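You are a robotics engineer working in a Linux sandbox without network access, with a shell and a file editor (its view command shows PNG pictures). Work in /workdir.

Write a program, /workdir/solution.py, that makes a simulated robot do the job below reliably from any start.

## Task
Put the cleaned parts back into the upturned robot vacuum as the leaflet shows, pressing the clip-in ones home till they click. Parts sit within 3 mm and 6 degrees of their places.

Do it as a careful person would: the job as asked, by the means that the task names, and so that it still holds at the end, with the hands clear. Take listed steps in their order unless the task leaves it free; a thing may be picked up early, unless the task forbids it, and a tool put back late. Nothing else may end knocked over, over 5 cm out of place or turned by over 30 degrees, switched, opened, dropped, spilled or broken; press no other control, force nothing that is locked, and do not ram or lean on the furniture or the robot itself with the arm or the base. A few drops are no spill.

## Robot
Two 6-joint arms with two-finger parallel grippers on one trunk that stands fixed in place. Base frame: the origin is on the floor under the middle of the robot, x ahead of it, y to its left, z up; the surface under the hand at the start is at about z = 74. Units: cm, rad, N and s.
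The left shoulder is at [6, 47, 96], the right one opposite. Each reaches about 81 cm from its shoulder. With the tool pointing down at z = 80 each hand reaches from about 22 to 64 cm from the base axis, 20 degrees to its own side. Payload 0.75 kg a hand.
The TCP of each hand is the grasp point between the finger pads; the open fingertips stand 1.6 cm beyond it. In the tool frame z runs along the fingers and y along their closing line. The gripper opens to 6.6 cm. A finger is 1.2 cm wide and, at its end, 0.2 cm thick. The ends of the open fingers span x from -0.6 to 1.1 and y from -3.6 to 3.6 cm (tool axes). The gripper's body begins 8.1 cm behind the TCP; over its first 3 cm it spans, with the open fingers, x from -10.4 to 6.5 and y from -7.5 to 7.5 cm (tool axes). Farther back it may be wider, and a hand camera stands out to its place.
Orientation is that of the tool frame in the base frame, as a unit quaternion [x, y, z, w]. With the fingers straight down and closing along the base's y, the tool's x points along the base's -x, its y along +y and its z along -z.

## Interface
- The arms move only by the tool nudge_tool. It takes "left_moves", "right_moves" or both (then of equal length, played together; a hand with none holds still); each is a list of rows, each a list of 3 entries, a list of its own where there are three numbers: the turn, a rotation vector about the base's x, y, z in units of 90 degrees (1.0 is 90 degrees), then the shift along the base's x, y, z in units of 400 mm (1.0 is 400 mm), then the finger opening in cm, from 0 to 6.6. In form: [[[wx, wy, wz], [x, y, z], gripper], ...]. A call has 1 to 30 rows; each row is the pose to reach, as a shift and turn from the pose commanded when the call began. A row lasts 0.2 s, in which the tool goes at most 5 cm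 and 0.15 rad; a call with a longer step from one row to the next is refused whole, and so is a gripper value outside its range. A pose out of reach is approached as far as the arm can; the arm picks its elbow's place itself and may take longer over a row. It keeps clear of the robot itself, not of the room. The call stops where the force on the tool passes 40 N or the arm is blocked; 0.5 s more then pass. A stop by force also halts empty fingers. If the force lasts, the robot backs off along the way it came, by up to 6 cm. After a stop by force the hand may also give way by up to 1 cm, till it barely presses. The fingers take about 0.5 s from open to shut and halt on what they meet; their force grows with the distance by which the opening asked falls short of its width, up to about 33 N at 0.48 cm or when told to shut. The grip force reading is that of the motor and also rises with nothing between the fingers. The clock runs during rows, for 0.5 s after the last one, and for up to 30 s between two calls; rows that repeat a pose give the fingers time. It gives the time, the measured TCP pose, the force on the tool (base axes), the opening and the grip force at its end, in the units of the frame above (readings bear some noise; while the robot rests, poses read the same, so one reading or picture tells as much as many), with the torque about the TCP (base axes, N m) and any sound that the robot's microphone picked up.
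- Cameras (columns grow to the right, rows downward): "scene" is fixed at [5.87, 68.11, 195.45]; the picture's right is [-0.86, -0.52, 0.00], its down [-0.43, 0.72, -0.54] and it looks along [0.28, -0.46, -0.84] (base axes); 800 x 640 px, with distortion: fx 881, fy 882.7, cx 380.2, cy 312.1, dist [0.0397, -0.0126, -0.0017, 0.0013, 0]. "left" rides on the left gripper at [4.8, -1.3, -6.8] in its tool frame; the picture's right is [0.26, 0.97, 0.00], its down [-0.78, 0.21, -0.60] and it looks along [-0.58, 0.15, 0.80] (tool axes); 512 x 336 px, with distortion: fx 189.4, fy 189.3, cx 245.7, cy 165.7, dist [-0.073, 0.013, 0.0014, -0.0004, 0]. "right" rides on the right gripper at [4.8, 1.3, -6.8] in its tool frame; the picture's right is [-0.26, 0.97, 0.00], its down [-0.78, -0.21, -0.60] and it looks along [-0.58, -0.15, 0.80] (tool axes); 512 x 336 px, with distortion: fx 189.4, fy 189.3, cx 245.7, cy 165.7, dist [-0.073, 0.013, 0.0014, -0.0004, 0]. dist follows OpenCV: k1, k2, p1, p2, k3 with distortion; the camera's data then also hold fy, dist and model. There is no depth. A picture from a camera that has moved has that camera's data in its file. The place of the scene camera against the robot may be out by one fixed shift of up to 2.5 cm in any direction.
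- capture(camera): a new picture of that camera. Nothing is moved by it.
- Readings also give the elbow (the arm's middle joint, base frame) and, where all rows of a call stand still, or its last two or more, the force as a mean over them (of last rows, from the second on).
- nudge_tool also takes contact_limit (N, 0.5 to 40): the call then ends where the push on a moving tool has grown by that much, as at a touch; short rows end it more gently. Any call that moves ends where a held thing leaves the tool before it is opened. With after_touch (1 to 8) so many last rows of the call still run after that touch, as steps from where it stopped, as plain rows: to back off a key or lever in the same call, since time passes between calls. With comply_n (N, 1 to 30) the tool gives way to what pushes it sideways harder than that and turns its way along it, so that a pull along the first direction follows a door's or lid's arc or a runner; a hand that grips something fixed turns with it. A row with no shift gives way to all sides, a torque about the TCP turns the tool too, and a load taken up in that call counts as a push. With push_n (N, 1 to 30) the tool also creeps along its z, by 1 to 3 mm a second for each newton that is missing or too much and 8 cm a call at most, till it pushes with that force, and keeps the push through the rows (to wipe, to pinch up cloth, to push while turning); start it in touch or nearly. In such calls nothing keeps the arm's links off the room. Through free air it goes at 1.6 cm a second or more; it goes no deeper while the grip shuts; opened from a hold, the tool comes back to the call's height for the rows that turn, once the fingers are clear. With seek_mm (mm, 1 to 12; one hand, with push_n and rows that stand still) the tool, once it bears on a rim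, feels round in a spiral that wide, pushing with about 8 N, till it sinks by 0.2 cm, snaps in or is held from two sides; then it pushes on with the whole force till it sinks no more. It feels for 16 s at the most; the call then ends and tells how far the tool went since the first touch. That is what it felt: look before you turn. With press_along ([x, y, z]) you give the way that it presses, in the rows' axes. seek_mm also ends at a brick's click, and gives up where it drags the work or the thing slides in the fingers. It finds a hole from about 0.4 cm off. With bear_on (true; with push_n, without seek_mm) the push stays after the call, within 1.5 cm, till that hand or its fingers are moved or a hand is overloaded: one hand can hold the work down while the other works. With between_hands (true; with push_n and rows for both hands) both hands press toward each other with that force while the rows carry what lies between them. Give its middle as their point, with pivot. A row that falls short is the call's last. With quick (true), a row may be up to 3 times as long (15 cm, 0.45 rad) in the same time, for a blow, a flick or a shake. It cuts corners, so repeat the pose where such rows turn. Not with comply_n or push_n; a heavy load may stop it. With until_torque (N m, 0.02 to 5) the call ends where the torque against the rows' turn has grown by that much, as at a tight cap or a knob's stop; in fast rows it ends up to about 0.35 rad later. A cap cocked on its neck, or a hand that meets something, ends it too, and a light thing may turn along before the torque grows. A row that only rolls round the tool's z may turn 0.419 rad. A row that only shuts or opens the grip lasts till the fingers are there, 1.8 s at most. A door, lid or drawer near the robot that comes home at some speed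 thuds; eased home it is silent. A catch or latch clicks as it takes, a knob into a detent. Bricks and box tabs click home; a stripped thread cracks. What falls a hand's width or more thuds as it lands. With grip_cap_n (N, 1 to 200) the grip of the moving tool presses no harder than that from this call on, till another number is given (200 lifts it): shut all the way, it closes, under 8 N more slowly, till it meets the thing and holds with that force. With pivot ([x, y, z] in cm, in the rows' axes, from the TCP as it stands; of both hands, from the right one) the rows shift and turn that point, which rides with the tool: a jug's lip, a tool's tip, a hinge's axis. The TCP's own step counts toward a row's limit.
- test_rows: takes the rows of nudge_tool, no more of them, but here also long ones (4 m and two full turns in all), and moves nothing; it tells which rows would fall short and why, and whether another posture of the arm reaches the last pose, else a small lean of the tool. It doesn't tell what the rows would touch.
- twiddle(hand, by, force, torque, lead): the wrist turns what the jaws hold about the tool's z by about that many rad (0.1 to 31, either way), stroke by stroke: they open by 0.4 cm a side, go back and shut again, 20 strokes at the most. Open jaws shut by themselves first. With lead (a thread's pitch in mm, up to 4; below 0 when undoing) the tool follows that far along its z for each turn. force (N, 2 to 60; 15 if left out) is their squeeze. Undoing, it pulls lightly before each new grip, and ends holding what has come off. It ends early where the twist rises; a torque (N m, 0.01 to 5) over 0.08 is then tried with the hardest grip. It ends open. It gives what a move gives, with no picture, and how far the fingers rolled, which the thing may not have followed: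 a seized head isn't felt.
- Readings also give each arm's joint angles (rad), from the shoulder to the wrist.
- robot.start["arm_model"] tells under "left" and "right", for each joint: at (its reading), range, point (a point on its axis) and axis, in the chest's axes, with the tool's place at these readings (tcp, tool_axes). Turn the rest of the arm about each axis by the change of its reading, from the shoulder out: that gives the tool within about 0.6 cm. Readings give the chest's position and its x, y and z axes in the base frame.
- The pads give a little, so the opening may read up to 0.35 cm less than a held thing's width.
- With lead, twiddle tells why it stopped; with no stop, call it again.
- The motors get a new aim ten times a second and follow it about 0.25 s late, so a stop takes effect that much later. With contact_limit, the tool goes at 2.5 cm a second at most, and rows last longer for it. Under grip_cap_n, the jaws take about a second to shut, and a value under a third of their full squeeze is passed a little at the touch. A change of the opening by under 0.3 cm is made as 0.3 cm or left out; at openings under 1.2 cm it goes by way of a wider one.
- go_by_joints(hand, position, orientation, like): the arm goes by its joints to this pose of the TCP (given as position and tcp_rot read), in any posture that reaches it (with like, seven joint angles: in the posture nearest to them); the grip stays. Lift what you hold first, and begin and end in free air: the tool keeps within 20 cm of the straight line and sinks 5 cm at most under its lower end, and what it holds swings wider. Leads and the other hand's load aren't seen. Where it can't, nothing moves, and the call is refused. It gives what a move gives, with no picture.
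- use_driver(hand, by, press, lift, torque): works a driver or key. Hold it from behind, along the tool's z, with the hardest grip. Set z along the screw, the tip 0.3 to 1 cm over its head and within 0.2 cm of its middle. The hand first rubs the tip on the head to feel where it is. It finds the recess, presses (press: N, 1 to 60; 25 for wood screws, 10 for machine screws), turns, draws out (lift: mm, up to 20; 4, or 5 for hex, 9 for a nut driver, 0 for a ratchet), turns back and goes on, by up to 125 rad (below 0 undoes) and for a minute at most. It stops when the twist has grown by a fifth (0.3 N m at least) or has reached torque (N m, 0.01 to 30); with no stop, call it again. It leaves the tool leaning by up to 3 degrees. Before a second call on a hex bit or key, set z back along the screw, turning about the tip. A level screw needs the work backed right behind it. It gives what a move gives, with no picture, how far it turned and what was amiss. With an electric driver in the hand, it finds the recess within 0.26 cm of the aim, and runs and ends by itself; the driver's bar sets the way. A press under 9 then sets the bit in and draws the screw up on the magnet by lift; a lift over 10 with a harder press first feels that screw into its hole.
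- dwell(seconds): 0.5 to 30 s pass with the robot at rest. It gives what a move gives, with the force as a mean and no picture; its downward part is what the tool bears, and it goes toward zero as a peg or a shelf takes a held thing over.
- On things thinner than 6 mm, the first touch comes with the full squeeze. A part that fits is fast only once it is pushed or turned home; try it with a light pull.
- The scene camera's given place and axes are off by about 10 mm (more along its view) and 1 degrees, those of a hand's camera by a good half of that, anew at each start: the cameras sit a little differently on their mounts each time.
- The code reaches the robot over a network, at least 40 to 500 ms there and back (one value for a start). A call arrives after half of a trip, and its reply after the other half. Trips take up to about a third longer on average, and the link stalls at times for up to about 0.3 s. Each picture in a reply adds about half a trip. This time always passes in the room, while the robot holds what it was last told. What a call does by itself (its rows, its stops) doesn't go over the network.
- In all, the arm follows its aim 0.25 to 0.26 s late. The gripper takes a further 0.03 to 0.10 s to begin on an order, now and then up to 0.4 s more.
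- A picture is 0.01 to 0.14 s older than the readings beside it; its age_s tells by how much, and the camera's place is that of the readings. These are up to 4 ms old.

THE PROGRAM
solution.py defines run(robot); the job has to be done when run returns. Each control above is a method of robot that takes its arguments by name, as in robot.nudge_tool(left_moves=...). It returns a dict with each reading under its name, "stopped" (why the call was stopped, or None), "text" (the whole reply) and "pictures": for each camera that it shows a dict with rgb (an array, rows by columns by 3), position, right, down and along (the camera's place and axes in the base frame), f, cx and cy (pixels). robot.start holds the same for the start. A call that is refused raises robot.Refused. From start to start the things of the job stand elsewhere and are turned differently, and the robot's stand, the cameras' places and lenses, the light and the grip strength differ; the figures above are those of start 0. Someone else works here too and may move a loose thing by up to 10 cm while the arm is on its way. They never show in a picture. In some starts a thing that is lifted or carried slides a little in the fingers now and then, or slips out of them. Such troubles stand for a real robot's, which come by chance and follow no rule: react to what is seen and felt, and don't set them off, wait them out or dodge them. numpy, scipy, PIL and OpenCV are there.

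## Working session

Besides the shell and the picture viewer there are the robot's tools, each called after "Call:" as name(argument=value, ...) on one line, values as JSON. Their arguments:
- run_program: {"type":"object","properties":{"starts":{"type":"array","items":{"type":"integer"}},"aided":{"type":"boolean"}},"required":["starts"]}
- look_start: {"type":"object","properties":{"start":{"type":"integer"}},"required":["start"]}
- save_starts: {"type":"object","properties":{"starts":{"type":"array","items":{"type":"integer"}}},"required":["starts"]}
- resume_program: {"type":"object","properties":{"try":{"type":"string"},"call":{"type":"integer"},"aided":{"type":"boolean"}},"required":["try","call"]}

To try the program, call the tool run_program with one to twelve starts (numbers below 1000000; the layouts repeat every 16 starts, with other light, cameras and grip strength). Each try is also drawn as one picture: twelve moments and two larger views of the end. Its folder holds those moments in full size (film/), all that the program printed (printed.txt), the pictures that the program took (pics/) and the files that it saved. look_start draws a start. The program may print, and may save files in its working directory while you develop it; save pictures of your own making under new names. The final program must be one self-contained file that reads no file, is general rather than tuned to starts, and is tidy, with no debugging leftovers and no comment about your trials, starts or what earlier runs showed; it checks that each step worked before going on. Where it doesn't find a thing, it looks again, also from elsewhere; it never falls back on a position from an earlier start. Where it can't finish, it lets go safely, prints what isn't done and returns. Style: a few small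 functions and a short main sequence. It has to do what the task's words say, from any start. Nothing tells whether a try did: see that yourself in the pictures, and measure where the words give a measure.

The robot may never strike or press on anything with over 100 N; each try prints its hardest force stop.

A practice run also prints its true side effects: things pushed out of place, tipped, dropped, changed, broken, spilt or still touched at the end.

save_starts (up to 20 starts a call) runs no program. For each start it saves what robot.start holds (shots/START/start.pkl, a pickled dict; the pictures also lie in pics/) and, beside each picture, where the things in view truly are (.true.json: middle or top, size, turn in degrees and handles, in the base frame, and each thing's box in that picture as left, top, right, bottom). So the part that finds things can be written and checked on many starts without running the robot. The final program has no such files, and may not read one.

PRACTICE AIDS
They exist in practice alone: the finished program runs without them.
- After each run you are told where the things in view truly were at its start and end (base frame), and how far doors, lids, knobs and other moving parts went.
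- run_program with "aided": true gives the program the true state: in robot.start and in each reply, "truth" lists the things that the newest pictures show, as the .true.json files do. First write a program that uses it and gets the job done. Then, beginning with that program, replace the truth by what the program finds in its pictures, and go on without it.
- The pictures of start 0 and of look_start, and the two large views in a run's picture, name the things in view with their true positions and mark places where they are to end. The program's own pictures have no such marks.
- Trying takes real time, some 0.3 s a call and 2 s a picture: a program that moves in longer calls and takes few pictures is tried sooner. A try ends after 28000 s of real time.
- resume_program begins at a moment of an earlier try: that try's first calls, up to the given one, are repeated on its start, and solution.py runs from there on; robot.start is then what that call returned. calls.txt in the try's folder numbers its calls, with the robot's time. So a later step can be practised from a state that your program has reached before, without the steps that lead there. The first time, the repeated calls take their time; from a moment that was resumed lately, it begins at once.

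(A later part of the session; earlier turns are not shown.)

```bash
cd /workdir; cat src/c_robot_model.py src/d_deck.py
```

```text
# ---------------------------------------------------------------- the robot's build

SHOULDER = {"left": np.array([6.0, 47.0, 96.0]), "right": np.array([6.0, -47.0, 96.0])}
MIRROR = {"left": -1, "right": 1}
UPPER_ARM, FOREARM, HAND, BEND = 30.58, 30.0, 19.97, 0.196
TIP = 1.6                       # the fingertips stand this far beyond the TCP
WIDE = 6.6
DOWN = pose(turn=np.diag([-1.0, 1.0, -1.0]))


def about(axis, angle):
    """Rotation matrices about y (1) or z (2) for an array of angles."""
    R, i, j = np.zeros(np.shape(angle) + (3, 3)), (axis + 1) % 3, (axis + 2) % 3
    R[..., axis, axis], R[..., i, i], R[..., j, j] = 1, np.cos(angle), np.cos(angle)
    R[..., j, i], R[..., i, j] = np.sin(angle), -np.sin(angle)
    return R


def links(side, q):
    """Elbow, wrist and tool pose for joint angles (one set or many)."""
    s, (waist, shoulder, elbow, roll, wrist, turn) = MIRROR[side], np.moveaxis(q, -1, 0)
    base = about(2, s * waist)
    forearm = base @ about(1, shoulder + elbow)
    knee = SHOULDER[side] + UPPER_ARM * (base @ about(1, shoulder + BEND))[..., 2]
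    centre = knee + FOREARM * forearm[..., 2]
    T = np.zeros(np.shape(waist) + (4, 4))
    T[..., :3, :3] = forearm @ about(2, s * roll) @ about(1, wrist) @ about(2, s * turn)
    T[..., :3, 3], T[..., 3, 3] = centre + HAND * T[..., :3, 2], 1
    return knee, centre, T


def forward(side, q):
    return links(side, q)[2]


def inverse(side, T, reach=60.0):
    """Joint angles for tool poses (one or many), elbow up and wrist bent down. What is too far is drawn in."""
    w = T[..., :3, 3] - HAND * T[..., :3, 2] - SHOULDER[side]
    far = np.clip(np.linalg.norm(w, axis=-1), 5, reach)
    waist, slope = np.arctan2(w[..., 1], w[..., 0]), np.arctan2(np.hypot(w[..., 0], w[..., 1]), w[..., 2])
    upper = slope - np.arccos(np.clip((UPPER_ARM ** 2 + far ** 2 - FOREARM ** 2) / (2 * UPPER_ARM * far), -1, 1))
    lower = slope + np.arccos(np.clip((FOREARM ** 2 + far ** 2 - UPPER_ARM ** 2) / (2 * FOREARM * far), -1, 1))
    M, s = np.swapaxes(about(2, waist) @ about(1, lower), -1, -2) @ T[..., :3, :3], MIRROR[side]
    return np.stack([s * waist, upper - BEND, lower - upper + BEND, s * np.arctan2(M[..., 1, 2], M[..., 0, 2]),
                     np.arccos(np.clip(M[..., 2, 2], -1, 1)), s * np.arctan2(M[..., 2, 1], -M[..., 2, 0])], -1)


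def jacobian(side, q):
    """Shift and turn of the tool, in the base's axes, for each radian of each joint."""
    here, moved = forward(side, q), forward(side, q + 1e-5 * np.eye(6))
    return np.array([np.r_[(T - here)[:3, 3], untwist(T @ inv(here))[3:]] for T in moved]).T * 1e5


def nominal_mount(side):
    s = MIRROR[side]
    u, _, v = np.linalg.svd(np.array([[-0.26 * s, 0.97, 0], [-0.78, -0.21 * s, -0.6], [-0.58, -0.15 * s, 0.8]]).T)
    return pose([4.8, 1.3 * s, -6.8], u @ v)


def finger_edges(opening):
    """The edges of the fingertips, by which a hand camera learns where it sits."""
    shape, h = Shape(0.2), opening / 2
    for k in (-1, 1):
        a, b, c, d = np.array([(-0.16, h, TIP), (0.82, h, TIP), (-0.16, h + 0.19, TIP), (0.82, h + 0.19, TIP)]) * [1, k, 1]
        A, B, C, D = np.array([(-1.57, h + 0.38, -2.4), (1.62, h + 0.38, -2.4),
                               (-0.7, h + 1.26, -0.9), (1.32, h + 1.26, -0.9)]) * [1, k, 1]
        outer, near, far = unit(np.cross([d - c, B - b, A - a], [D - c, D - b, C - a]))
        inner, outer, near, far = -k * Y, outer * np.sign(outer[1] * k), near * np.sign(near[0]), -far * np.sign(far[0])
        for u, v, n1, n2, kind in [(a, b, inner, Z, ROUND), (a, A, inner, far, ROUND), (d, D, outer, near, ROUND),
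                                   (b, B, inner, near, SOLID), (c, C, outer, far, ROUND)]:
            shape.line(u, v, n1, n2, 0, kind, BLACK)
        tip = np.array([a, b, c, d])
        shape.hull(np.r_[tip, tip + 1.8 * (np.array([A, B, C, D]) - tip)], 0.06)
    return shape


def finger_lumps(opening):
    """What the fingers hide from the hand camera."""
    shape = Shape()
    blade = [(-0.25, 0, TIP), (0.77, 0, TIP), (-0.25, 0.2, TIP), (0.77, 0.2, TIP),
             (-2.9, 0.4, -6), (2.2, 0.6, -6), (1.75, 2.2, -3), (-1.95, 2.2, -3), (-1.65, 0.35, -2.4)]
    root = [(1.75, 0.4, -1.9), (1.75, 2.2, -1.9), (2.35, 0.4, -3.5), (2.95, 2.3, -3.5), (2.35, 0.4, -7),
            (2.95, 2.3, -7), (-2.25, 0.4, -7), (-2.25, 2.3, -7), (-2.25, 2.2, -2)]
    for k in (-1, 1):
        for points in (blade, root):
            shape.hull((np.array(points) + [0, opening / 2, 0]) * [1, k, 1])
    return shape


# ---------------------------------------------------------------- the vacuum and its parts

TABLE, DECK_HEIGHT, RADIUS = 74.0, 7.0, 15.5
ON_SIDE = pose((-2.7, 0, 1.6)) @ spin(Y, 90)
BAYS = [(both(6.11), both(2.91, 9.28)), (both(7.11), both(1.49, -1.15)), (both(7.11), both(1.49, 2.11)), (both(3.71), both(2.01, -7.01)),
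        *((both(1.71, x), both(4.01, 0.48)) for x in (-11.3, 11.3)), *((both(0.37, x), both(1.21, 0.48)) for x in (-8, 8))]


def deck_shape():
    """The upturned vacuum. Its frame lies on the deck, with y toward the dust cassette's bay."""
    s = Shape(0.4)
    for x, y in BAYS:
        s.patch(x, y, 0, HOLLOW)
    s.ring(pose((0, -12.4, 0)), 1.66, 0, 0, MARK, HOLLOW).ring(pose(), 15.15, 0, 0, MARK, PALE)
    s.patch((7, 10.07), (6.2, 10.1), 0, WHITE)
    for k in (-1, 1):
        s.patch(both(0.79, 12.39 * k), both(0.49, -5.9), 0.05, HOLLOW).patch(both(0.685, 3.6 * k), both(0.99, -12.2), 0.05, ANY)
        s.drum(pose((9.02 * k, -9.69, 0)), 0.27, (0, 0.88), 0.1, ANY, rims=(1,))
    return s


def slab(x, y, z, radius, tone, kind=SOLID):
    return Shape().box(both(x), both(y), (0, z), radius, tone, kind)


def plate_on_plug(plate, plug, tone):
    return slab(*plug, 0.8, 0.05, tone, ROUND).box(both(plate[0]), both(plate[1]), (0.8, 1), 0.05, tone, ROUND)


def window(shape, x, y, z, kind, tone, face=Z):
    """The four edges round an opening."""
    for (a, b), normal in zip([((x[0], y[0]), (x[1], y[0])), ((x[0], y[1]), (x[1], y[1])),
                               ((x[0], y[0]), (x[0], y[1])), ((x[1], y[0]), (x[1], y[1]))], (Y, -Y, X, -X)):
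        shape.line((*a, z), (*b, z), face, normal, 0, kind, tone)
    return shape


def roller_shape(tone):
    s = Shape().drum(pose((0, 0, 1.4)) @ spin(Y, 90), 1.31, both(6.23), 0, tone, rims=())
    return s.box((-7, -6.23), both(1.39), (0, 2.8), 0.2, DARK).box((6.23, 7), both(1.39), (0, 2.8), 0.2, DARK)


def guard_shape():
    s = Shape(0.35).box(both(8.5), both(3.8), (0.78, 1.8), 0.04, YELLOW, ROUND)
    s.lumps.clear()
    window(s, both(6.03), both(3.23), 1.8, ROUND, YELLOW).box(both(6.2), both(0.39), (1.4, 2.4), 0.04, YELLOW, ROUND)
    for k in (-1, 1):
        s.line((-7.3, 3.23 * k, 0.78), (7.3, 3.23 * k, 0.78), -Z, -k * Y, 0, ROUND, YELLOW)
        s.block(both(8.5), both(0.28, 3.52 * k), (0.78, 1.8), 0.04).block(both(0.6, 7.9 * k), both(3.8), (0.78, 1.8), 0.04)
        s.block(both(1.2, 7.23 * k), both(3.8), (1.55, 1.8), 0.04).box(both(0.27, 8 * k), both(1.1), (0, 0.78), 0.03, DARK, ROUND)
    return s


def cassette_shape():
    s = slab(6, 2.8, 4, 0.04, SLATE)
    s.lumps.clear()
    for k in (-1, 1):
        window(s, both(2.82, 2.93 * k), both(2.53), 4, SOLID, ANY)
        s.block(both(6), both(0.135, 2.665 * k), (0, 4), 0.04).block(both(0.125, 5.875 * k), both(2.8), (0, 4), 0.04)
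    return s.block(both(0.11), both(2.8), (0, 4), 0.04).block(both(6), both(2.8), (0, 0.25), 0.04)


def wheel_shape():
    axle = pose((0, 0, 2.8)) @ spin(Y, 90)
    s = slab(1.62, 3.91, 3, 0.22, DARK).drum(axle, 2.6, both(0.95), 0.4, DARK)
    return s.ring(axle, 1.71, 0.95, 0, MARK, WHITE).ring(axle, 1.71, -0.95, 0, MARK, WHITE, -1)


def caster_shape():
    barrel = [(k * x, r * np.cos(a), 2.33 + 0.97 * r * np.sin(a)) for x, r in ((0.44, 1.11), (0.91, 0.66)) for k in (-1, 1)
              for a in np.linspace(0, np.pi, 7)]
    return Shape(0.12).drum(pose(), 1.55, (0, 2.33), 0.05, PALE).facets(np.array(barrel), DARK)


def brush_shape():
    s = Shape(0.15).drum(pose(), 1.09, (0, 1.65), 0.08, ORANGE)
    for k in (-1, 1):
        s.drum(pose((0, 0, 1)) @ spin(Y, 90 * k), 0.24, (1, 2.2), 0.05, ORANGE, rims=(1,))
        a, b, c, d = [(k * x, y, 1.12) for x, y in ((2.2, -0.08), (4.6, -0.45), (4.6, 0.45), (2.2, 0.08))]
        s.line(a, b, Z, -Y, 0, MARK, DARK).line(b, c, Z, k * X, 0, MARK, DARK).line(c, d, Z, Y, 0, MARK, DARK)
        s.block(both(1.2, 3.4 * k), both(0.3), (1, 1.1), 0.03)
    return s


class Grasp:
    """The tool's pose in a part's frame, the part's width there, and how much worse than the best grasp it is.

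    A rough grasp is good for turning a part over, but not for putting it in."""

    def __init__(self, tool, width, cost, rough, room):
        self.tool, self.width, self.cost, self.rough = tool, width, cost, rough
        self.opening, self.release = min(WIDE, width + 1.8), min(WIDE, width + room)


def pinches(turns, points, width, cost=0.0, pitches=steps(55, 5), past=None, rest=pose(), room=1.8):
    """Grasps that close along y, turned by turns. The fingertips end at the point's height, or so far past the point."""
    grasps = []
    for turn, point, pitch in [(t + flip, p, a) for t in turns for flip in (0, 180) for p in points for a in pitches]:
        raised = 0.49 * abs(np.sin(np.radians(pitch))) if past is None else 0
        tool = pose(np.add(point, raised * Z)) @ spin(Z, turn) @ spin(Y, pitch) @ DOWN @ pose((-0.33, 0, (past or 0) - TIP))
        grasps.append(Grasp(inv(rest) @ tool, width, cost + 0.3 * np.hypot(*point[:2]), past is not None, room))
    return grasps


class Fall:
    """A way that a part may lie after a fall, turned about one of its axes.

    To be set right, it is turned back in the hand till it stands on an edge from which it topples upright."""

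    def __init__(self, shape, size, axis, degrees):
        rows, turn = shape.rows[shape.rows[:, 12] < 0.5], spin(axis, degrees)
        ends = np.vstack([apply(turn, rows[:, :3]) + k * rows[:, 12:13] for k in (-1, 1)])
        self.rest = pose(-ends.min(0) - np.ptp(ends, axis=0) * [0.5, 0.5, 0]) @ turn
        edge, left = np.cross(axis, Z) * size / 2, max(0, degrees - (105 if axis is Y else 50))
        self.edges = [pose(k * edge + axis[0] * Z) @ spin(axis, k * left) @ pose(-k * edge) for k in (1, -1)[:1 + (degrees == 180)]]
        x, y, _ = apply(self.rest, 0.4 * size * Z)
        points = [(x, y, max(z, 0.45)) for z in {0.45, 0.45 * np.ptp(ends[:, 2]), np.ptp(ends[:, 2]) - 1.8}]
        self.grasps = pinches([0], points, np.ptp(ends[:, 1]), rest=self.rest)


class Kind:
    """A kind of part. Its frame lies in the middle of its underside, as it is to sit in the vacuum.

    usual is the share of its edges that a picture shows as a rule, and blob the size of the piece that has its tone."""

    def __init__(self, name, shape, size, tone, usual, grasps, turns=(0, 180), rests=(pose(),), blob=None, falls=()):
        self.name, self.shape, self.size, self.tone, self.usual = name, shape, np.array(size), tone, usual
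        self.grasps, self.turns, self.rests, self.blob = grasps, turns, rests, blob
        self.falls = [Fall(shape, self.size, *fall) for fall in falls]
        self.corners = lattice(*[both(side / 2) for side in (blob or size)[:2]], (0, size[2]))
        for grasp in grasps:    # the camera ought to see the near end of a part in the hand
            grasp.cost += np.clip(1.5 * (apply(inv(grasp.tool), self.corners)[:, 0].max() - 4.3), 0, 4)

    def heights(self, place):
        """How high its lowest and its highest corner lie."""
        return apply(place, self.size * Z / 2)[2] + np.array(both(np.abs(place[2, :3]) @ self.size / 2))

    def doubt(self, rest):
        """The turns that a part may have against its footprint."""
        if self.blob is not None:
            return range(0, 180, 12)
        sides = np.abs(rest[:2, :3]) @ self.size
        return [a + b for a in (-8, 0, 8) for b in range(0, 180 if rest[2, 2] > 0.5 else 360, 90 if np.ptp(sides) < 2.5 else 180)]


def along(offsets, height):
    return [(x, 0, height) for x in offsets]


def roller_grasps():
    """From above, or leaning about the roller's axis to fetch it from far off."""
    grasps = pinches([0], along((0, -3.4, 3.4, -5, 5), 0.9), 2.6, room=0.8)
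    for lean in (-20, 20):
        leaning = pose(1.4 * Z) @ spin(X, lean) @ pose(-1.4 * Z)
        grasps += pinches([0], along((0, -3.4, 3.4), 1.4), 2.6, 1, steps(30, 10), past=0.4, rest=leaning)
    return grasps


def filter_grasps():
    return pinches([0], [(0, 0, 0.55)], 4.6) + pinches([90], [(0, 0, 0.55)], 5.2, 0.3)


SLANTS = (-55, -50, -45, 45, 50, 55)
OVER, ASIDE, UPENDED = (Y, 180), (X, 90), (Y, 90)
DECK = deck_shape()
CASING = Shape().drum(pose(), RADIUS, (-DECK_HEIGHT, -0.03), 0, ANY)
BATTERY = Kind("battery pack", slab(3.6, 1.9, 2.03, 0.3, BLUE).patch(both(2.53), both(1.22), 2.05, WHITE), (7.2, 3.8, 2), BLUE, 0.8,
               pinches([0], along((0, -1.5, 1.5), 0.95), 3.8), turns=(0,), falls=(OVER, ASIDE, UPENDED))
COVER = Kind("battery cover", plate_on_plug((4.2, 2.5), (3.6, 1.9), DARK), (8.4, 5, 1), DARK, 0.85,
             pinches([0], along((0, -1, 1, -2.5, 2.5), 0.5), 5), falls=(OVER,))
GREEN_ROLLER, RED_ROLLER = (Kind(name + " roller", roller_shape(tone), (14, 2.8, 2.8), tone, 0.7, roller_grasps(), turns=(0,))
                            for name, tone in (("green", GREEN), ("red", RED)))
GUARD = Kind("roller guard", guard_shape(), (17, 7.6, 2.4), YELLOW, 0.7, pinches([0], along((0, -4.7, 4.7), 1.5), 0.8))
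CASSETTE = Kind("dust cassette", cassette_shape(), (12, 5.6, 4), STEEL, 0.6,
                pinches([0], along((0, -2.4, 2.4, -4, 4), 2.4), 5.6) + pinches([90], [(0, 0, 2.7)], 0.25, 0.5, steps(45, 5))
                + pinches([0], lattice(both(3.6), both(2.66), [3.3]), 0.25, 0, SLANTS, past=1)
                + pinches([90], lattice(both(5.87), both(0.5), [3.3]), 0.25, 0, SLANTS, past=1), turns=(0,), falls=(OVER, ASIDE))
FOAM = Kind("foam filter", slab(2.6, 2.3, 1.3, 0.08, DARK), (5.2, 4.6, 1.3), DARK, 0.85, filter_grasps())
PLEATED = Kind("pleated filter", window(slab(2.6, 2.3, 1.4, 0.05, TEAL), both(2.31), both(2), 1.4, MARK, TEAL), (5.2, 4.6, 1.4), TEAL, 0.65,
               filter_grasps(), falls=(OVER,))
LID = Kind("cassette lid", plate_on_plug((6, 2.8), (5.6, 2.4), STEEL), (12, 5.6, 1), STEEL, 0.75,
           pinches([0], along((0, -2.4, 2.4, -4, 4), 0.5), 5.6), falls=(OVER,))
BRUSH = Kind("side brush", brush_shape(), (9.2, 2.2, 1.7), ORANGE, 0.75, pinches([0, -25, 25], [(0, 0, 0.5)], 2.2), blob=(2.2, 2.2, 1.7),
             falls=(OVER, ASIDE))
CASTER = Kind("swivel caster", caster_shape(), (3.1, 3.1, 3.4), DARK, 0.68, pinches(range(0, 180, 30), [(0, 0, 1.2)], 3.1), blob=(2, 2, 1),
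              falls=(UPENDED,))
WHEEL = Kind("wheel unit", wheel_shape(), (3.2, 7.8, 5.4), DARK, 0.8,
             pinches([90], [(0, 0, 3.4)], 1.9) + pinches([0], [(0, 0, 3.88)], 5, 0.5, steps(70, 5), past=0.4)
             + pinches([90], [(0, 0, 1.1)], 5.3, rest=ON_SIDE), rests=(pose(), ON_SIDE))
PLATES = {COVER, LID}   # upside down they look much the same, but the fingers then meet the narrower plug


class Step:
    """One of the leaflet's steps: the part, and where its underside is to sit on the deck (or in another part).

    It meets the rim of its bay so far above that seat, and is let go so far above it. Walls hide what lies in the bay."""

    def __init__(self, kind, seat, rim, release, bay=None, clips=True, within=None):
        self.kind, self.seat, self.rim, self.release, self.clips, self.within = kind, pose(seat), rim, release, clips, within
        self.walls = Shape()
        for k in (-1, 1) if bay else ():
            self.walls.block(both(5, k * (bay[0] + 5)), both(15), (-3, rim - 0.03))
            self.walls.block(both(15), both(5, k * (bay[1] + 5)), (-3, rim - 0.03))


STEPS = [Step(BATTERY, (0, -7.01, -2.8), 2.8, 2.0, (3.71, 2.01), clips=False),
         Step(COVER, (0, -7.01, -0.6), 0.6, 0.25, (3.71, 2.01)),
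         Step(GREEN_ROLLER, (0, 2.11, -2.2), 2.2, 1.45, (7.11, 1.49), clips=False),
         Step(RED_ROLLER, (0, -1.15, -2.2), 2.2, 1.45, (7.11, 1.49), clips=False),
         Step(GUARD, (0, 0.48, -0.8), 0.8, 0.2, (8.37, 1.21)),
         Step(CASSETTE, (0, 9.28, -3.5), 3.5, 1.3, (6.11, 2.91)),
         Step(FOAM, (2.93, 0, 0.25), 3.75, 3.33, clips=False, within=CASSETTE),
         Step(PLEATED, (2.93, 0, 1.55), 2.45, 2.03, clips=False, within=CASSETTE),
         Step(LID, (0, 0, 3.3), 0.7, 0.35, within=CASSETTE),
         Step(CASTER, (0, -12.4, -1.5), 1.5, 0.45, (1.66, 1.66)),
         *(Step(WHEEL, (x, 0.48, -3), 3, 0.3, (1.71, 4.01)) for x in (11.3, -11.3)),
         *(Step(BRUSH, (x, -9.69, 0), 0.88, 0.25) for x in (9.02, -9.02))]
```

```bash
cd /workdir; cat src/g_plan.py src/h_arm.py; cat dev/exp10.py dev/recog.py dev/shots.py
```

```text
# ---------------------------------------------------------------- choosing grasps and routes

LIMITS = np.array([(-2.2, -1.6, 0.55, -1.7, 0.3, -2.9), (2.2, 1.18, 2.7, 1.7, 2.1, 2.9)])
EASY = np.array([(-1.8, -1.0, 1.0, -0.8, 0.7, -2.4), (1.8, 0.85, 2.4, 0.8, 1.8, 2.4)])
STAND = Shape().block((-40, 17.7), both(70), (60, 82.4))
for shoulder in SHOULDER.values():
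    STAND.drum(pose(shoulder), 9.5, (-20, 0), 0, ANY)
HULL = Shape().drum(pose(), RADIUS + 0.7, (-DECK_HEIGHT, 0.05), 0, ANY)
BODY = np.r_[lattice((-0.5, 3.3), np.linspace(-7.4, 7.4, 5), (-8, -11)), lattice((-8.3, -4.5), (-3.3, 0, 3.3), (-8.3, -11)),
             lattice((-10.4,), (-3, 0, 3), (-11, -14)), lattice((6.4,), (-3, 0, 3), (-7.5, -9)), lattice((4.8,), (-3, 0, 3), (-6.2,)),
             lattice((-4, 4), (-4, 4), (-15, -20))]


def finger_points(openings):
    cuts = [(TIP, -0.2, 0.85, 0.2), (0.9, -0.45, 1.0, 0.5), (0.1, -0.7, 1.15, 0.85), (-0.9, -1.05, 1.35, 1.3),
            (-2.4, -1.6, 1.8, 2.0), (-4, -2.2, 2.9, 2.3), (-6.5, -2.9, 2.9, 2.3)]
    shut = np.array([(x, k * (y + 1e-6), z) for z, x0, x1, thick in cuts for x in (x0, x1) for y in (0, thick) for k in (-1, 1)])
    return shut + np.multiply.outer(openings, np.sign(shut) * Y / 2)


def strain(side, T):
    """How awkward tool poses are for an arm and its camera; infinite where it can't take them."""
    q = inverse(side, T)
    over = np.maximum((q - EASY[1]) / (LIMITS[1] - EASY[1]), (q - EASY[0]) / (LIMITS[0] - EASY[0])).clip(0)
    tilt = np.degrees(np.arccos(np.clip(-T[..., 2, 2], -1, 1)))
    sight = np.degrees(np.arcsin(np.clip(T[..., 2, :3] @ unit(np.array([4.5, 0, -8.4])), -1, 1)))
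    cost = 3 * (over ** 2).sum(-1) + (tilt / 40) ** 2 + (np.maximum(52 - sight, 0) / 25) ** 2
    lowest = T[..., 2, 3] + (T[..., 2, :3] @ BODY.T).min(-1)
    return np.where((over.max(-1) < 1) & (tilt < 58) & (lowest > TABLE + 0.5), cost, np.inf)


def clearance(points, obstacles):
    """For each set of points, the least room to the table, the robot's stand and the obstacles (shape, place)."""
    room = np.minimum(points[..., 2] - TABLE, STAND.room(points))
    for shape, place in obstacles:
        local = apply(inv(place), points)
        near = np.linalg.norm(local, axis=-1) < shape.extent() + 3
        room[near] = np.minimum(room[near], shape.room(local[near]))
    return room.min(-1)


def crowding(tools, openings, obstacles):
    """A cost for the hand at these poses and on its way down to them; infinite where it would hit something."""
    fingers, body = ((points @ np.swapaxes(tools[:, :3, :3], 1, 2) + tools[:, None, :3, 3]) for points in (finger_points(openings), BODY))
    near = clearance(np.concatenate([fingers, fingers + 1.5 * Z, fingers + 3 * Z], 1), obstacles)
    far, stand = clearance(body, obstacles), np.minimum(STAND.room(fingers).min(1), STAND.room(body).min(1) - 0.8)
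    return np.where((near < 0.03) | (far < 0.5), np.inf, 4 * (0.3 - near).clip(0) + 0.5 * (2 - far).clip(0) + 4 * (2 - stand).clip(0))


def reach_costs(kind, places):
    """For each place of the part (rows), the cost of holding it there with each arm and grasp (columns)."""
    grasps, costs = np.array([grasp.tool for grasp in kind.grasps]), []
    for some in np.array_split(places, 1 + len(places) // 30):
        tools = some[:, None] @ grasps
        above = tools + (pose(5 * Z) - pose())
        costs.append(np.hstack([strain(side, tools) + np.where(np.isfinite(strain(side, above)), 0, np.inf) for side in SHOULDER]))
    return np.vstack(costs)


def plan_route(kind, start, goals, spots, obstacles, shunned=()):
    """The cheapest way to one of the goals, if need be with stops at spots: a list of (side, grasp, place to put it)."""
    holds = [(side, grasp) for side in SHOULDER for grasp in kind.grasps]
    places = [start, *goals, *spots]
    cost = reach_costs(kind, places) + [grasp.cost / 2 for _, grasp in holds]
    cost[0] += [3 * sum(side == s and apart(grasp.tool, g.tool)[1] < 20 for s, g in shunned) for side, grasp in holds]
    cost[1:1 + len(goals)] += [25 * grasp.rough for _, grasp in holds]
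    unchecked, legs = set(range(len(places))), 3 if spots else 1
    for _ in range(150):
        fresh = {place for leg in cheapest_route(cost, len(goals), legs) for place in leg[::2]} & unchecked
        if not fresh:
            break
        for place in fresh:
            usable = np.flatnonzero(np.isfinite(cost[place]))
            grasps = [holds[hold][1] for hold in usable]
            openings = [grasp.release if 0 < place <= len(goals) else grasp.opening for grasp in grasps]
            tools = places[place] @ np.array([grasp.tool for grasp in grasps])
            itself = [(kind.shape, places[place])] if isinstance(kind, Kind) else []    # a fall's grasps span the whole part
            cost[place, usable] += crowding(tools, openings, obstacles + itself)
        unchecked -= fresh
    cost[list(unchecked)] = np.inf
    return [(*holds[hold], places[to]) for _, hold, to in cheapest_route(cost, len(goals), legs)]


def cheapest_route(cost, goals, legs):
    """Legs (from, hold, to) from place 0 to one of the next so many places."""
    left, choices, route, at = np.r_[np.inf, np.zeros(goals), np.full(len(cost) - goals - 1, np.inf)], [], [], 0
    for _ in range(legs):
        onward = cost + left[:, None]
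        total = cost + onward.min(0) + 5
        choices.append((total.min(1) < left, total.argmin(1), onward.argmin(0)))
        left = np.minimum(left, total.min(1))
    for better, hold, to in choices[::-1]:
        if better[at]:
            route.append((at, hold[at], to[hold[at]]))
            at = route[-1][2]
    return route


# ---------------------------------------------------------------- moving an arm

PLAY = np.radians([0.3, 0.6, 0.52, 0.15, 0.14, 0.2])    # friction lets a joint trail its command by about this much
STIFFNESS = np.array([43, 265, 227, 10, 50, 10]) * 100  # N cm for each radian
CRUISE = 87.5                                           # what a hand carries travels above this height
RANDOM = np.random.default_rng(0)
NOISE = RANDOM.normal(size=(1500, 3))


class Arm:
    """One arm with its camera. Its tool pose is the true one: the readings with the joints' zero errors added."""

    def __init__(self, robot, side):
        self.robot, self.side, self.opening, self.clicked, self.parked = robot, side, WIDE, False, False
        self.least_width = None     # while they hold a part, the fingers are at least this far apart
        self.zero, self.mount = np.zeros(6), nominal_mount(side)
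        self.play, self.slack, self.way = PLAY.copy(), np.zeros(6), np.zeros(6)
        self.whites = [table_white(robot.start["pictures"][side]["rgb"])]
        self.read(robot.start)

    @property
    def tool(self):
        return forward(self.side, self.q + self.zero)

    @property
    def aim(self):
        """The joint angles that are being commanded."""
        return self.q + self.slack

    def read(self, reply):
        self.counts = np.delete(reply[self.side + "_joint angles"], 2)
        self.q = inverse(self.side, pose(reply[self.side + "_position"], forward(self.side, self.counts)[:3, :3]), UPPER_ARM + FOREARM)
        self.stopped = reply.get("stopped")
        self.width, self.force = reply[self.side + "_gripper_width"], np.array(reply[self.side + "_ft_force"])

    def rows(self, begin, poses):
        return [[list(untwist(T @ inv(begin))[3:] / (np.pi / 2)), list((T - begin)[:3, 3] / 40), float(self.opening)] for T in poses]

    def send(self, poses, **options):
        """Command these poses, one a row. Tells whether all rows were run."""
        poses, self.parked = [forward(self.side, self.aim), *poses], False
        for first in range(0, len(poses) - 1, 20):
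            try:
                reply = self.robot.nudge_tool(**{self.side + "_moves": self.rows(poses[first], poses[first + 1:first + 21])}, **options)
            except self.robot.Refused as refusal:
                raise Trouble(f"a move was refused: {refusal}") from None
            self.read(reply)
            self.clicked |= any(sound in str(reply.get("heard")) for sound in ("snap", "click"))
            if self.least_width is not None and (self.width < self.least_width or "left the tool" in str(self.stopped)):
                self.slack, self.least_width = np.zeros(6), None
                raise Trouble("a part is no longer in the fingers")
            if self.stopped or any("out of reach" in key for key in reply):
                self.slack = np.zeros(6)
                return False
        return True

    def nudge(self, end, rows, **options):
        """Change the command in a straight line, and keep track of where each joint's command lies within its play."""
        before, start, begin = self.counts, self.q, forward(self.side, self.aim)
        change = untwist(inv(begin) @ end)
        if not self.send([begin @ twist(change * min(1, k / rows)) for k in range(1, rows + 2)], **options):
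            return False
        moved = self.counts - before
        slack, sure, way = inverse(self.side, end, UPPER_ARM + FOREARM) - start - moved, np.abs(moved) > np.radians(0.13), np.sign(moved)
        turned = sure & (way == -self.way) & (np.abs(moved).max() < 0.04)
        self.play = np.clip(self.play + turned * 0.2 * (slack * way - self.play), 0.6 * PLAY, 1.6 * PLAY)
        stuck = np.abs(slack) > self.play + np.radians(0.08)
        self.slack = np.where(sure, way * self.play, np.clip(slack, -self.play, self.play) - stuck * np.sign(slack) * np.radians(0.06))
        self.way = np.where(sure, way, self.way)
        return True

    def follow(self, stops, pace=3.0):
        """Go through these true joint angles, taking up each joint's play where it starts or turns back."""
        here, slack, path = self.q + self.zero, self.slack, [self.aim]
        for stop in stops:
            slack = np.where(np.abs(stop - here) > np.radians(0.05), np.sign(stop - here) * self.play, slack)
            begin, end, here = path[-1], stop - self.zero + slack, stop
            poses = forward(self.side, np.linspace(begin, end, 9))
            far, turn = np.max([apart(a, b) for a, b in zip(poses, poses[1:])], axis=0) * 8
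            path += list(np.linspace(begin, end, 1 + int(np.ceil(max(far / pace, turn / (2.4 * pace), 1e-6))))[1:])
        if not self.send(forward(self.side, np.array(path[1:] + path[-1:]))):
            return False
        self.slack, self.way = slack, np.sign(slack)
        return True

    def slide(self, goal, pace=2.0):
        """Go to a pose nearby in a straight line."""
        begin = self.tool
        n = 1 + int(apart(begin, goal)[0] / pace)
        return self.follow([inverse(self.side, begin @ twist(untwist(inv(begin) @ goal) * k / n)) for k in range(1, n + 1)], pace)

    def path_to(self, goal, load):
        """Joint angles on the way up, over and down to a pose."""
        points = np.r_[finger_points(self.opening), BODY, load]

        def lifted(T):
            return raised(T, max(0, CRUISE - apply(T, points)[:, 2].min()))

        def upward(T):
            return [raised(T, h) for h in np.linspace(0, (lifted(T) - T)[2, 3], 5)]

        ends = inverse(self.side, np.array([lifted(self.tool), lifted(goal)]), 58)
        over = [lifted(T) for T in forward(self.side, np.linspace(*ends, 2 + int(np.abs(ends[1] - ends[0]).max() / 0.22)))]
        poses = upward(self.tool)[1:] + over[1:-1] + upward(goal)[::-1]
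        poses = [T for T, last in zip(poses, [self.tool] + poses) if sum(apart(T, last)) > 0.01]
        return [inverse(self.side, T, 58.3) for T in poses[:-1]] + [inverse(self.side, goal, 59.2)]

    def travel(self, goal, load=np.zeros((0, 3))):
        """Go to a pose over all that stands on the table. load holds points of what the hand carries, in the tool's frame."""
        for _ in range(3):
            far, turn = apart(self.tool, goal)
            if self.slide(goal) if far < 4 and turn < 12 else self.follow(self.path_to(goal, load)):
                return
            if self.stopped:
                break
        raise Trouble(f"the {self.side} arm was stopped on its way")

    def shift(self, by, rows=1, **options):
        """Shift the commanded pose without turning it."""
        return self.nudge(pose(by) @ forward(self.side, self.aim), rows, **options)

    def command_for(self, move, point, scale):
        """The commanded shift that, given the joints' play, moves a point of the tool by so much."""
        J = jacobian(self.side, self.q + self.zero)
        joints = np.linalg.inv(J)[:, :3]
        J[:3] += np.cross(J[3:].T, self.tool[:3, :3] @ point).T
        scale, best = np.r_[scale, np.radians([1.5, 1.5, 0.6])], np.asarray(move)
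        J, wanted = J / scale[:, None], np.r_[move, 0, 0, 0] / scale
        for spread in (0.5, 0.2, 0.06, 0.02):
            tries = np.r_[[best], best + spread * NOISE]
            pull = self.slack + tries @ joints.T
            slack = np.clip(pull, -self.play, self.play)
            doubt = 0.08 * (slack - self.slack) * (np.abs(slack) > 0.7 * self.play)
            cost = (((pull - slack) @ J.T - wanted) ** 2).sum(1) + doubt ** 2 @ (J ** 2).sum(0) + ((tries - move) ** 2).sum(1)
            best = tries[cost.argmin()]
        return best

    def steer(self, move, point):
        """Move a point of the tool a little by a plain shift, which the arm makes finely."""
        return self.shift(self.command_for(move, point, np.array([0.045, 0.045, 0.1])))

    def approach(self, goal, points, within):
        """Bring these points of the tool's frame down to their places on a slant, so that no joint has to turn back.

        Commanded turns are coarse, so it may take a few goes till they are all within so far of their places."""
        slant, middle = Z + 0.3 * unit(np.cross(Z, goal[:3, 3] - SHOULDER[self.side])), np.mean(points, axis=0)

        def errors():
            return apply(goal, points) - apply(self.tool, points)

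        for slack in within * np.array([1, 1.15, 1.35, 1.7, 2.3, 9]):
            self.follow([inverse(self.side, pose(k * slant) @ goal) for k in (2.9, 2.3, 1.7)], 1.0)
            askew, free = errors() - errors().mean(0), self.force[2]
            if np.abs(askew[:, :2]).max() > 0.8 * slack or np.abs(askew[:, 2]).max() > 2.5 * slack:
                continue
            for _ in range(12):
                off = errors().mean(0)
                if self.force[2] > max(free, 2) + 6:
                    return
                if off[2] > 0.1 or (off[2] > -0.15 and np.abs(errors()[:, :2]).max() < slack):
                    break
                step = np.clip(-0.5 * off[2], 0.05, 0.4)
                if not self.steer(np.r_[off[:2] * min(1, 1.4 * step / max(-off[2], 0.01)), -step], middle):
                    break
            if np.abs(errors()[:, :2]).max() < slack:
                return

    def lower(self, goal, point=TIP * Z):
        """Lower a point of the tool to its place, or until something bears it. Tells how far above the place it is."""
        wound, free = 0.0, self.force[2]
        for _ in range(30):
            before = apply(self.tool, point)
            off = apply(goal, point) - before
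            if off[2] > -0.06 or wound > 1.5 or (wound > 0.3 and self.force[2] > free + 3.5):
                break
            step = np.clip(-0.7 * off[2], 0.12, 0.35)
            if wound < 0.3:
                self.steer(np.r_[np.clip(off[:2], -0.12, 0.12), -step], point)
            else:
                self.shift(-step * Z)
            sunk = (before - apply(self.tool, point))[2]
            wound = max(0.0, wound + step - sunk - 0.03) * (sunk < 0.8 * step)
            free += 0.4 * (self.force[2] - free) * (sunk > 0.6 * step)
        above = (apply(self.tool, point) - apply(goal, point))[2]
        if wound > 0.3:
            self.shift(min(wound, 0.6) * Z)
        return above

    def lean(self, force):
        """Change the command by as much as makes the soft joints push with this much more force."""
        J, begin = jacobian(self.side, self.q + self.zero), forward(self.side, self.aim)
        x = J @ (J[:3].T @ force / STIFFNESS)
        rows = 1 + int(np.linalg.norm(x[:3]) / 0.5 + np.linalg.norm(x[3:]) / 0.05)
        return self.nudge(pose(begin[:3, 3] + x[:3], twist(x)[:3, :3] @ begin[:3, :3]), rows)

    def grip(self, opening, rows=4, **options):
        self.opening = opening
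        self.shift(np.zeros(3), rows - 1, **options)

    def look(self):
        data = self.robot.capture(camera=self.side)["pictures"][self.side]
        self.whites.append(table_white(data["rgb"]))
        picture = Picture(data, np.percentile(self.whites[:25], 65, axis=0), self.tool @ self.mount)
        picture.blocks = [(finger_lumps(self.width), self.tool, 0.1)]
        return picture

    def facing(self, target, distance, roll=0, pitch=0, turn=0):
        """The tool pose that shows the target above the fingers, leaning against the arm's own plane."""
        way = np.asarray(target) - SHOULDER[self.side]
        T = spin(Z, np.degrees(np.arctan2(way[1], way[0]))) @ spin(X, roll) @ spin(Y, -pitch) @ DOWN @ spin(Z, turn)
        return pose(target - apply(T @ self.mount, distance * unit(np.array([0, -0.4, 1])))) @ T

    def park(self):
        if not self.parked:
            self.travel(pose((33, -48 * MIRROR[self.side], 99)) @ DOWN)
        self.parked = True


# ======== dev: turn parts over on purpose, photograph, right them
def print(*a,**k): note('!!',*a); _print('[%d]'%NCALL[0],*a)
class Duck: pass
def grounded(kind,turn):
    rows=kind.shape.rows[kind.shape.rows[:,12]<0.5]; ends=np.vstack([apply(turn,rows[:,:3])+k*rows[:,12:13] for k in (-1,1)])
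    return pose(-ends.min(0)-np.ptp(ends,axis=0)*[.5,.5,0])@turn
def true_now(kind,near):
    for l in LOG[::-1]:
        c=[t for t in l['r'].get('truth',[]) if t['name']==kind.name]
        if c and l['call']=='capture': return min(c,key=lambda t:np.linalg.norm(np.array(t['centre'])-near))
def reorient(b,part,turns,grasps,lift=0):
    d=Duck(); d.grasps=grasps
    for _ in range(5):
        spots=[s for s in resting_spots(b,part) if s[2,2]>.99 and abs(s[2,3]-TABLE)<.01]
        now=grounded(part.kind,pose((0,0,0),part.place[:3,:3])); 
        goals=[s@raised(grounded(part.kind,t),lift) for s in spots for t in turns]
        r=plan_route(d,part.place,goals,[s@now for s in spots],b.obstacles(part))
        if not r: raise Trouble('no route to upset it')
        note('UPSET',part.kind.name,len(r),r[0][0],tiltof(part.place@r[0][1].tool),tiltof(r[0][2]@r[0][1].tool))
        if not pick(b,r[0][0],part,r[0][1]):
            if part.place is None: locate(b,part)
            continue
        put_down(b,r[0][2])
        if len(r)==1:
            if part.place is not None: part.lose()
            return
    raise Trouble('upset failed')
def snapshots(b,part,tag):
    at=part.last_seen; P=photograph(b,nearer_side(at),np.array([(0,0,0),(6,8,0),(6,-8,0),(-7,0,0)])+(*at[:2],TABLE),26)
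    t=true_now(part.kind,at); P+=photograph(b,nearer_side(at),[np.array((*t['centre'][:2],TABLE))],22); t=true_now(part.kind,at)
    note('SHOT',tag,part.kind.name,[p.n for p in P],t); snap(b); LOG[-1]['shot']=(tag,part.kind.name,[p.n for p in P],t)
    rests=[pose()]+[f.rest for f in part.kind.falls]
    tl=lambda R:np.degrees(np.arccos(np.clip(R[2,2],-1,1)))
    rests=[R for R in rests if abs(tl(R)-t['tilt'])<20 and abs(np.ptp(part.kind.heights(R))-np.ptp(t['foot_top_z']))<1.3]
    if not rests: raise Trouble('unknown attitude')
    old=dict(WAY_ROUND)
    if rests[0][2,2]<.9: WAY_ROUND.clear()
    fit=examine(part.kind,pose((*t['centre'][:2],TABLE))@rests[0],P,b.casing,1.0,range(0,360,6)); WAY_ROUND.update(old)
    part.place=fit.place; note('FIT q%.2f'%fit.quality,fmt(fit.place))
def right_it(b,step,part):
    sh=[]
    for _ in range(6):
        if not part.fall: return
        m=take_up(b,step,part,sh)
        if m is not None: put_down(b,m[2]); sh.pop()
        if part.place is not None: part.lose()
        snapshots(b,part,'after')
def trial(b,kind,how):
    step=next(s for s in STEPS if s.kind is kind)
    parts=[p for p in b.parts if p.kind is kind and p.place is not None and p.place[2,2]>.9]
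    if not parts: return
    part=min(parts,key=lambda p:p.place[0,3]); old=dict(WAY_ROUND)
    try:
        H=kind.size[2]; mid=pinches([0],[(0,0,max(.45,.45*H))],kind.size[1])
        if how=='over': reorient(b,part,[spin(Y,105),spin(Y,-105)] if kind is not CASSETTE else [spin(Y,110),spin(Y,-110)],mid)
        if how=='upended': reorient(b,part,[spin(Y,90)],mid)
        if how=='140': reorient(b,part,[spin(Y,110)],pinches([0],[(0,0,.9)],3.1),0.5)
        if how=='aside' and kind is CASSETTE: reorient(b,part,[spin(X,90),spin(X,-90)],pinches([90],[(0,0,2.7)],.25))
        if how=='aside' and kind is BRUSH: reorient(b,part,[spin(X,56),spin(X,-56)],mid,1.2)
        if how=='aside' and kind is BATTERY:
            reorient(b,part,[spin(Y,90)],mid); snapshots(b,part,'upended')
            R=grounded(kind,pose((0,0,0),spin(Y,90*np.sign(-part.place[2,0]))[:3,:3]))
            reorient(b,part,[spin(X,90),spin(X,-90)],pinches([90],[(0,0,4.2)],2.0,rest=R))
        snapshots(b,part,how); right_it(b,step,part)
    except Trouble as t:
        print(kind.name,how,t)
        try: free_hands(b,step)
        except Trouble as t: print(t); b.load and let_go(b)
    print('RESULT',kind.name,how,None if part.place is None else round(part.place[2,2],2))
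_take=take_stock
PLANS=[[(BATTERY,'over'),(COVER,'over'),(CASTER,'upended'),(BRUSH,'over'),(PLEATED,'over'),(LID,'over'),(CASSETTE,'over')],
       [(BATTERY,'aside'),(COVER,'over'),(CASTER,'140'),(BRUSH,'aside'),(PLEATED,'over'),(LID,'over'),(CASSETTE,'aside')]]
def _run(robot):
    b=Bench([Arm(robot,s) for s in SHOULDER]); b.deck=b.home=calibrate(b.arms.values()); survey(b); b.mark_bounds()
    for kind,how in PLANS[int(b.deck[1,3]>-7.1)]: trial(b,kind,how)
    leave(b,STEPS[0])
def run(robot):
    try: _run(Spy(robot))
    except Exception: note(traceback.format_exc()); _print('CRASH')
    finally: save(); note('END cpu',time.process_time())
from shots import *
tl=lambda T:round(np.degrees(np.arccos(np.clip(T[2,2],-1,1))))
for s in shots(sys.argv[1:] or RUNS):
    k=s['kind']; out=[]
    if k in PLATES: continue
    for P in (s['P'][:1],s['P'][1:4]):
        b=bench_at(s['L'],s['n']); b.handled={k}
        part=min((p for p in b.parts if p.kind is k),key=lambda p:0 if p.place is None else np.linalg.norm(p.place[:2,3]-s['t']['centre'][:2])); part.place=None
        found=sorted(sightings(b,{k},P,TABLE),key=lambda f:-f[0].quality)
        found=[f for f,_ in found if not any(overlap(k,f.place,o) for o in b.parts if o.place is not None)]
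        d=lambda f:np.linalg.norm(apply(f.place,k.size*Z/2)[:2]-s['t']['centre'][:2])
        ok=found and d(found[0])<1.6 and abs(tl(found[0].place)-s['t']['tilt'])<20
        out.append(('ok  ' if ok else 'BAD ')+' '.join('%d:%.2f(%.0f)'%(tl(f.place),f.quality,d(f)) for f in found[:4]))
    print(s['run'][4:],s['n'],k.name,s['t']['tilt'],'|',' | '.join(out),flush=True)
from lib import *
import re
def shots(runs):
    for run in runs:
        L=load(run); byn={l['n']:l for l in L if l['call']=='capture' and 'place' in l}
        fits={int(m[0]):(np.array(m[1].split(),float),np.array(m[2].split(),float)) for m in re.findall(r'\[(\d+)\] FIT q\S+ \[([^\]]*)\] \[([^\]]*)\]',open('/workdir/runs/%s/trace.txt'%run).read())}
        for l in L:
            if 'shot' in l:
                tag,name,ns,t=l['shot']; f=fits.get(l['n'])
                yield dict(run=run,L=L,n=l['n'],tag=tag,kind=KINDS[name],P=[logpic(byn[n]) for n in ns],t=t,place=None if f is None else twist(np.r_[f[0],np.radians(f[1])]))
RUNS=['023_start%d'%s for s in (1,3,13,0,8,2)]
def crop(p,at,half,size=200):
    T=apply(inv(p.place),at); c=p.project(T); h=half*p.f[0]/T[2]; s=size/(2*h)
    return cv2.warpAffine((255*np.clip(p.rgb*0.75,0,1)**0.65).astype(np.uint8),np.array([[s,0,size/2-s*c[0]],[0,s,size/2-s*c[1]]]),(size,size),flags=cv2.INTER_CUBIC)
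if __name__=='__main__':
    rows={}
    for s in shots(RUNS):
        if s['place'] is None: continue
        k=s['kind']; rows.setdefault(k.name,[]).append((s['t']['tilt'],crop(s['P'][-1],apply(s['place'],k.size*Z/2),k.size.max()*.65,190)))
    ims=[];lab=[]
    for name,r in rows.items():
        if name=='dust cassette': continue
        r=[x for x in r if x[0]>45][:6]+[x for x in r if x[0]<45][:2]; r+=[(0,r[0][1]*0)]*(8-len(r)); ims+=[x[1] for x in r]; lab+=[x[0] for x in r]
    sheet(ims,8,'a',labels=lab)
```

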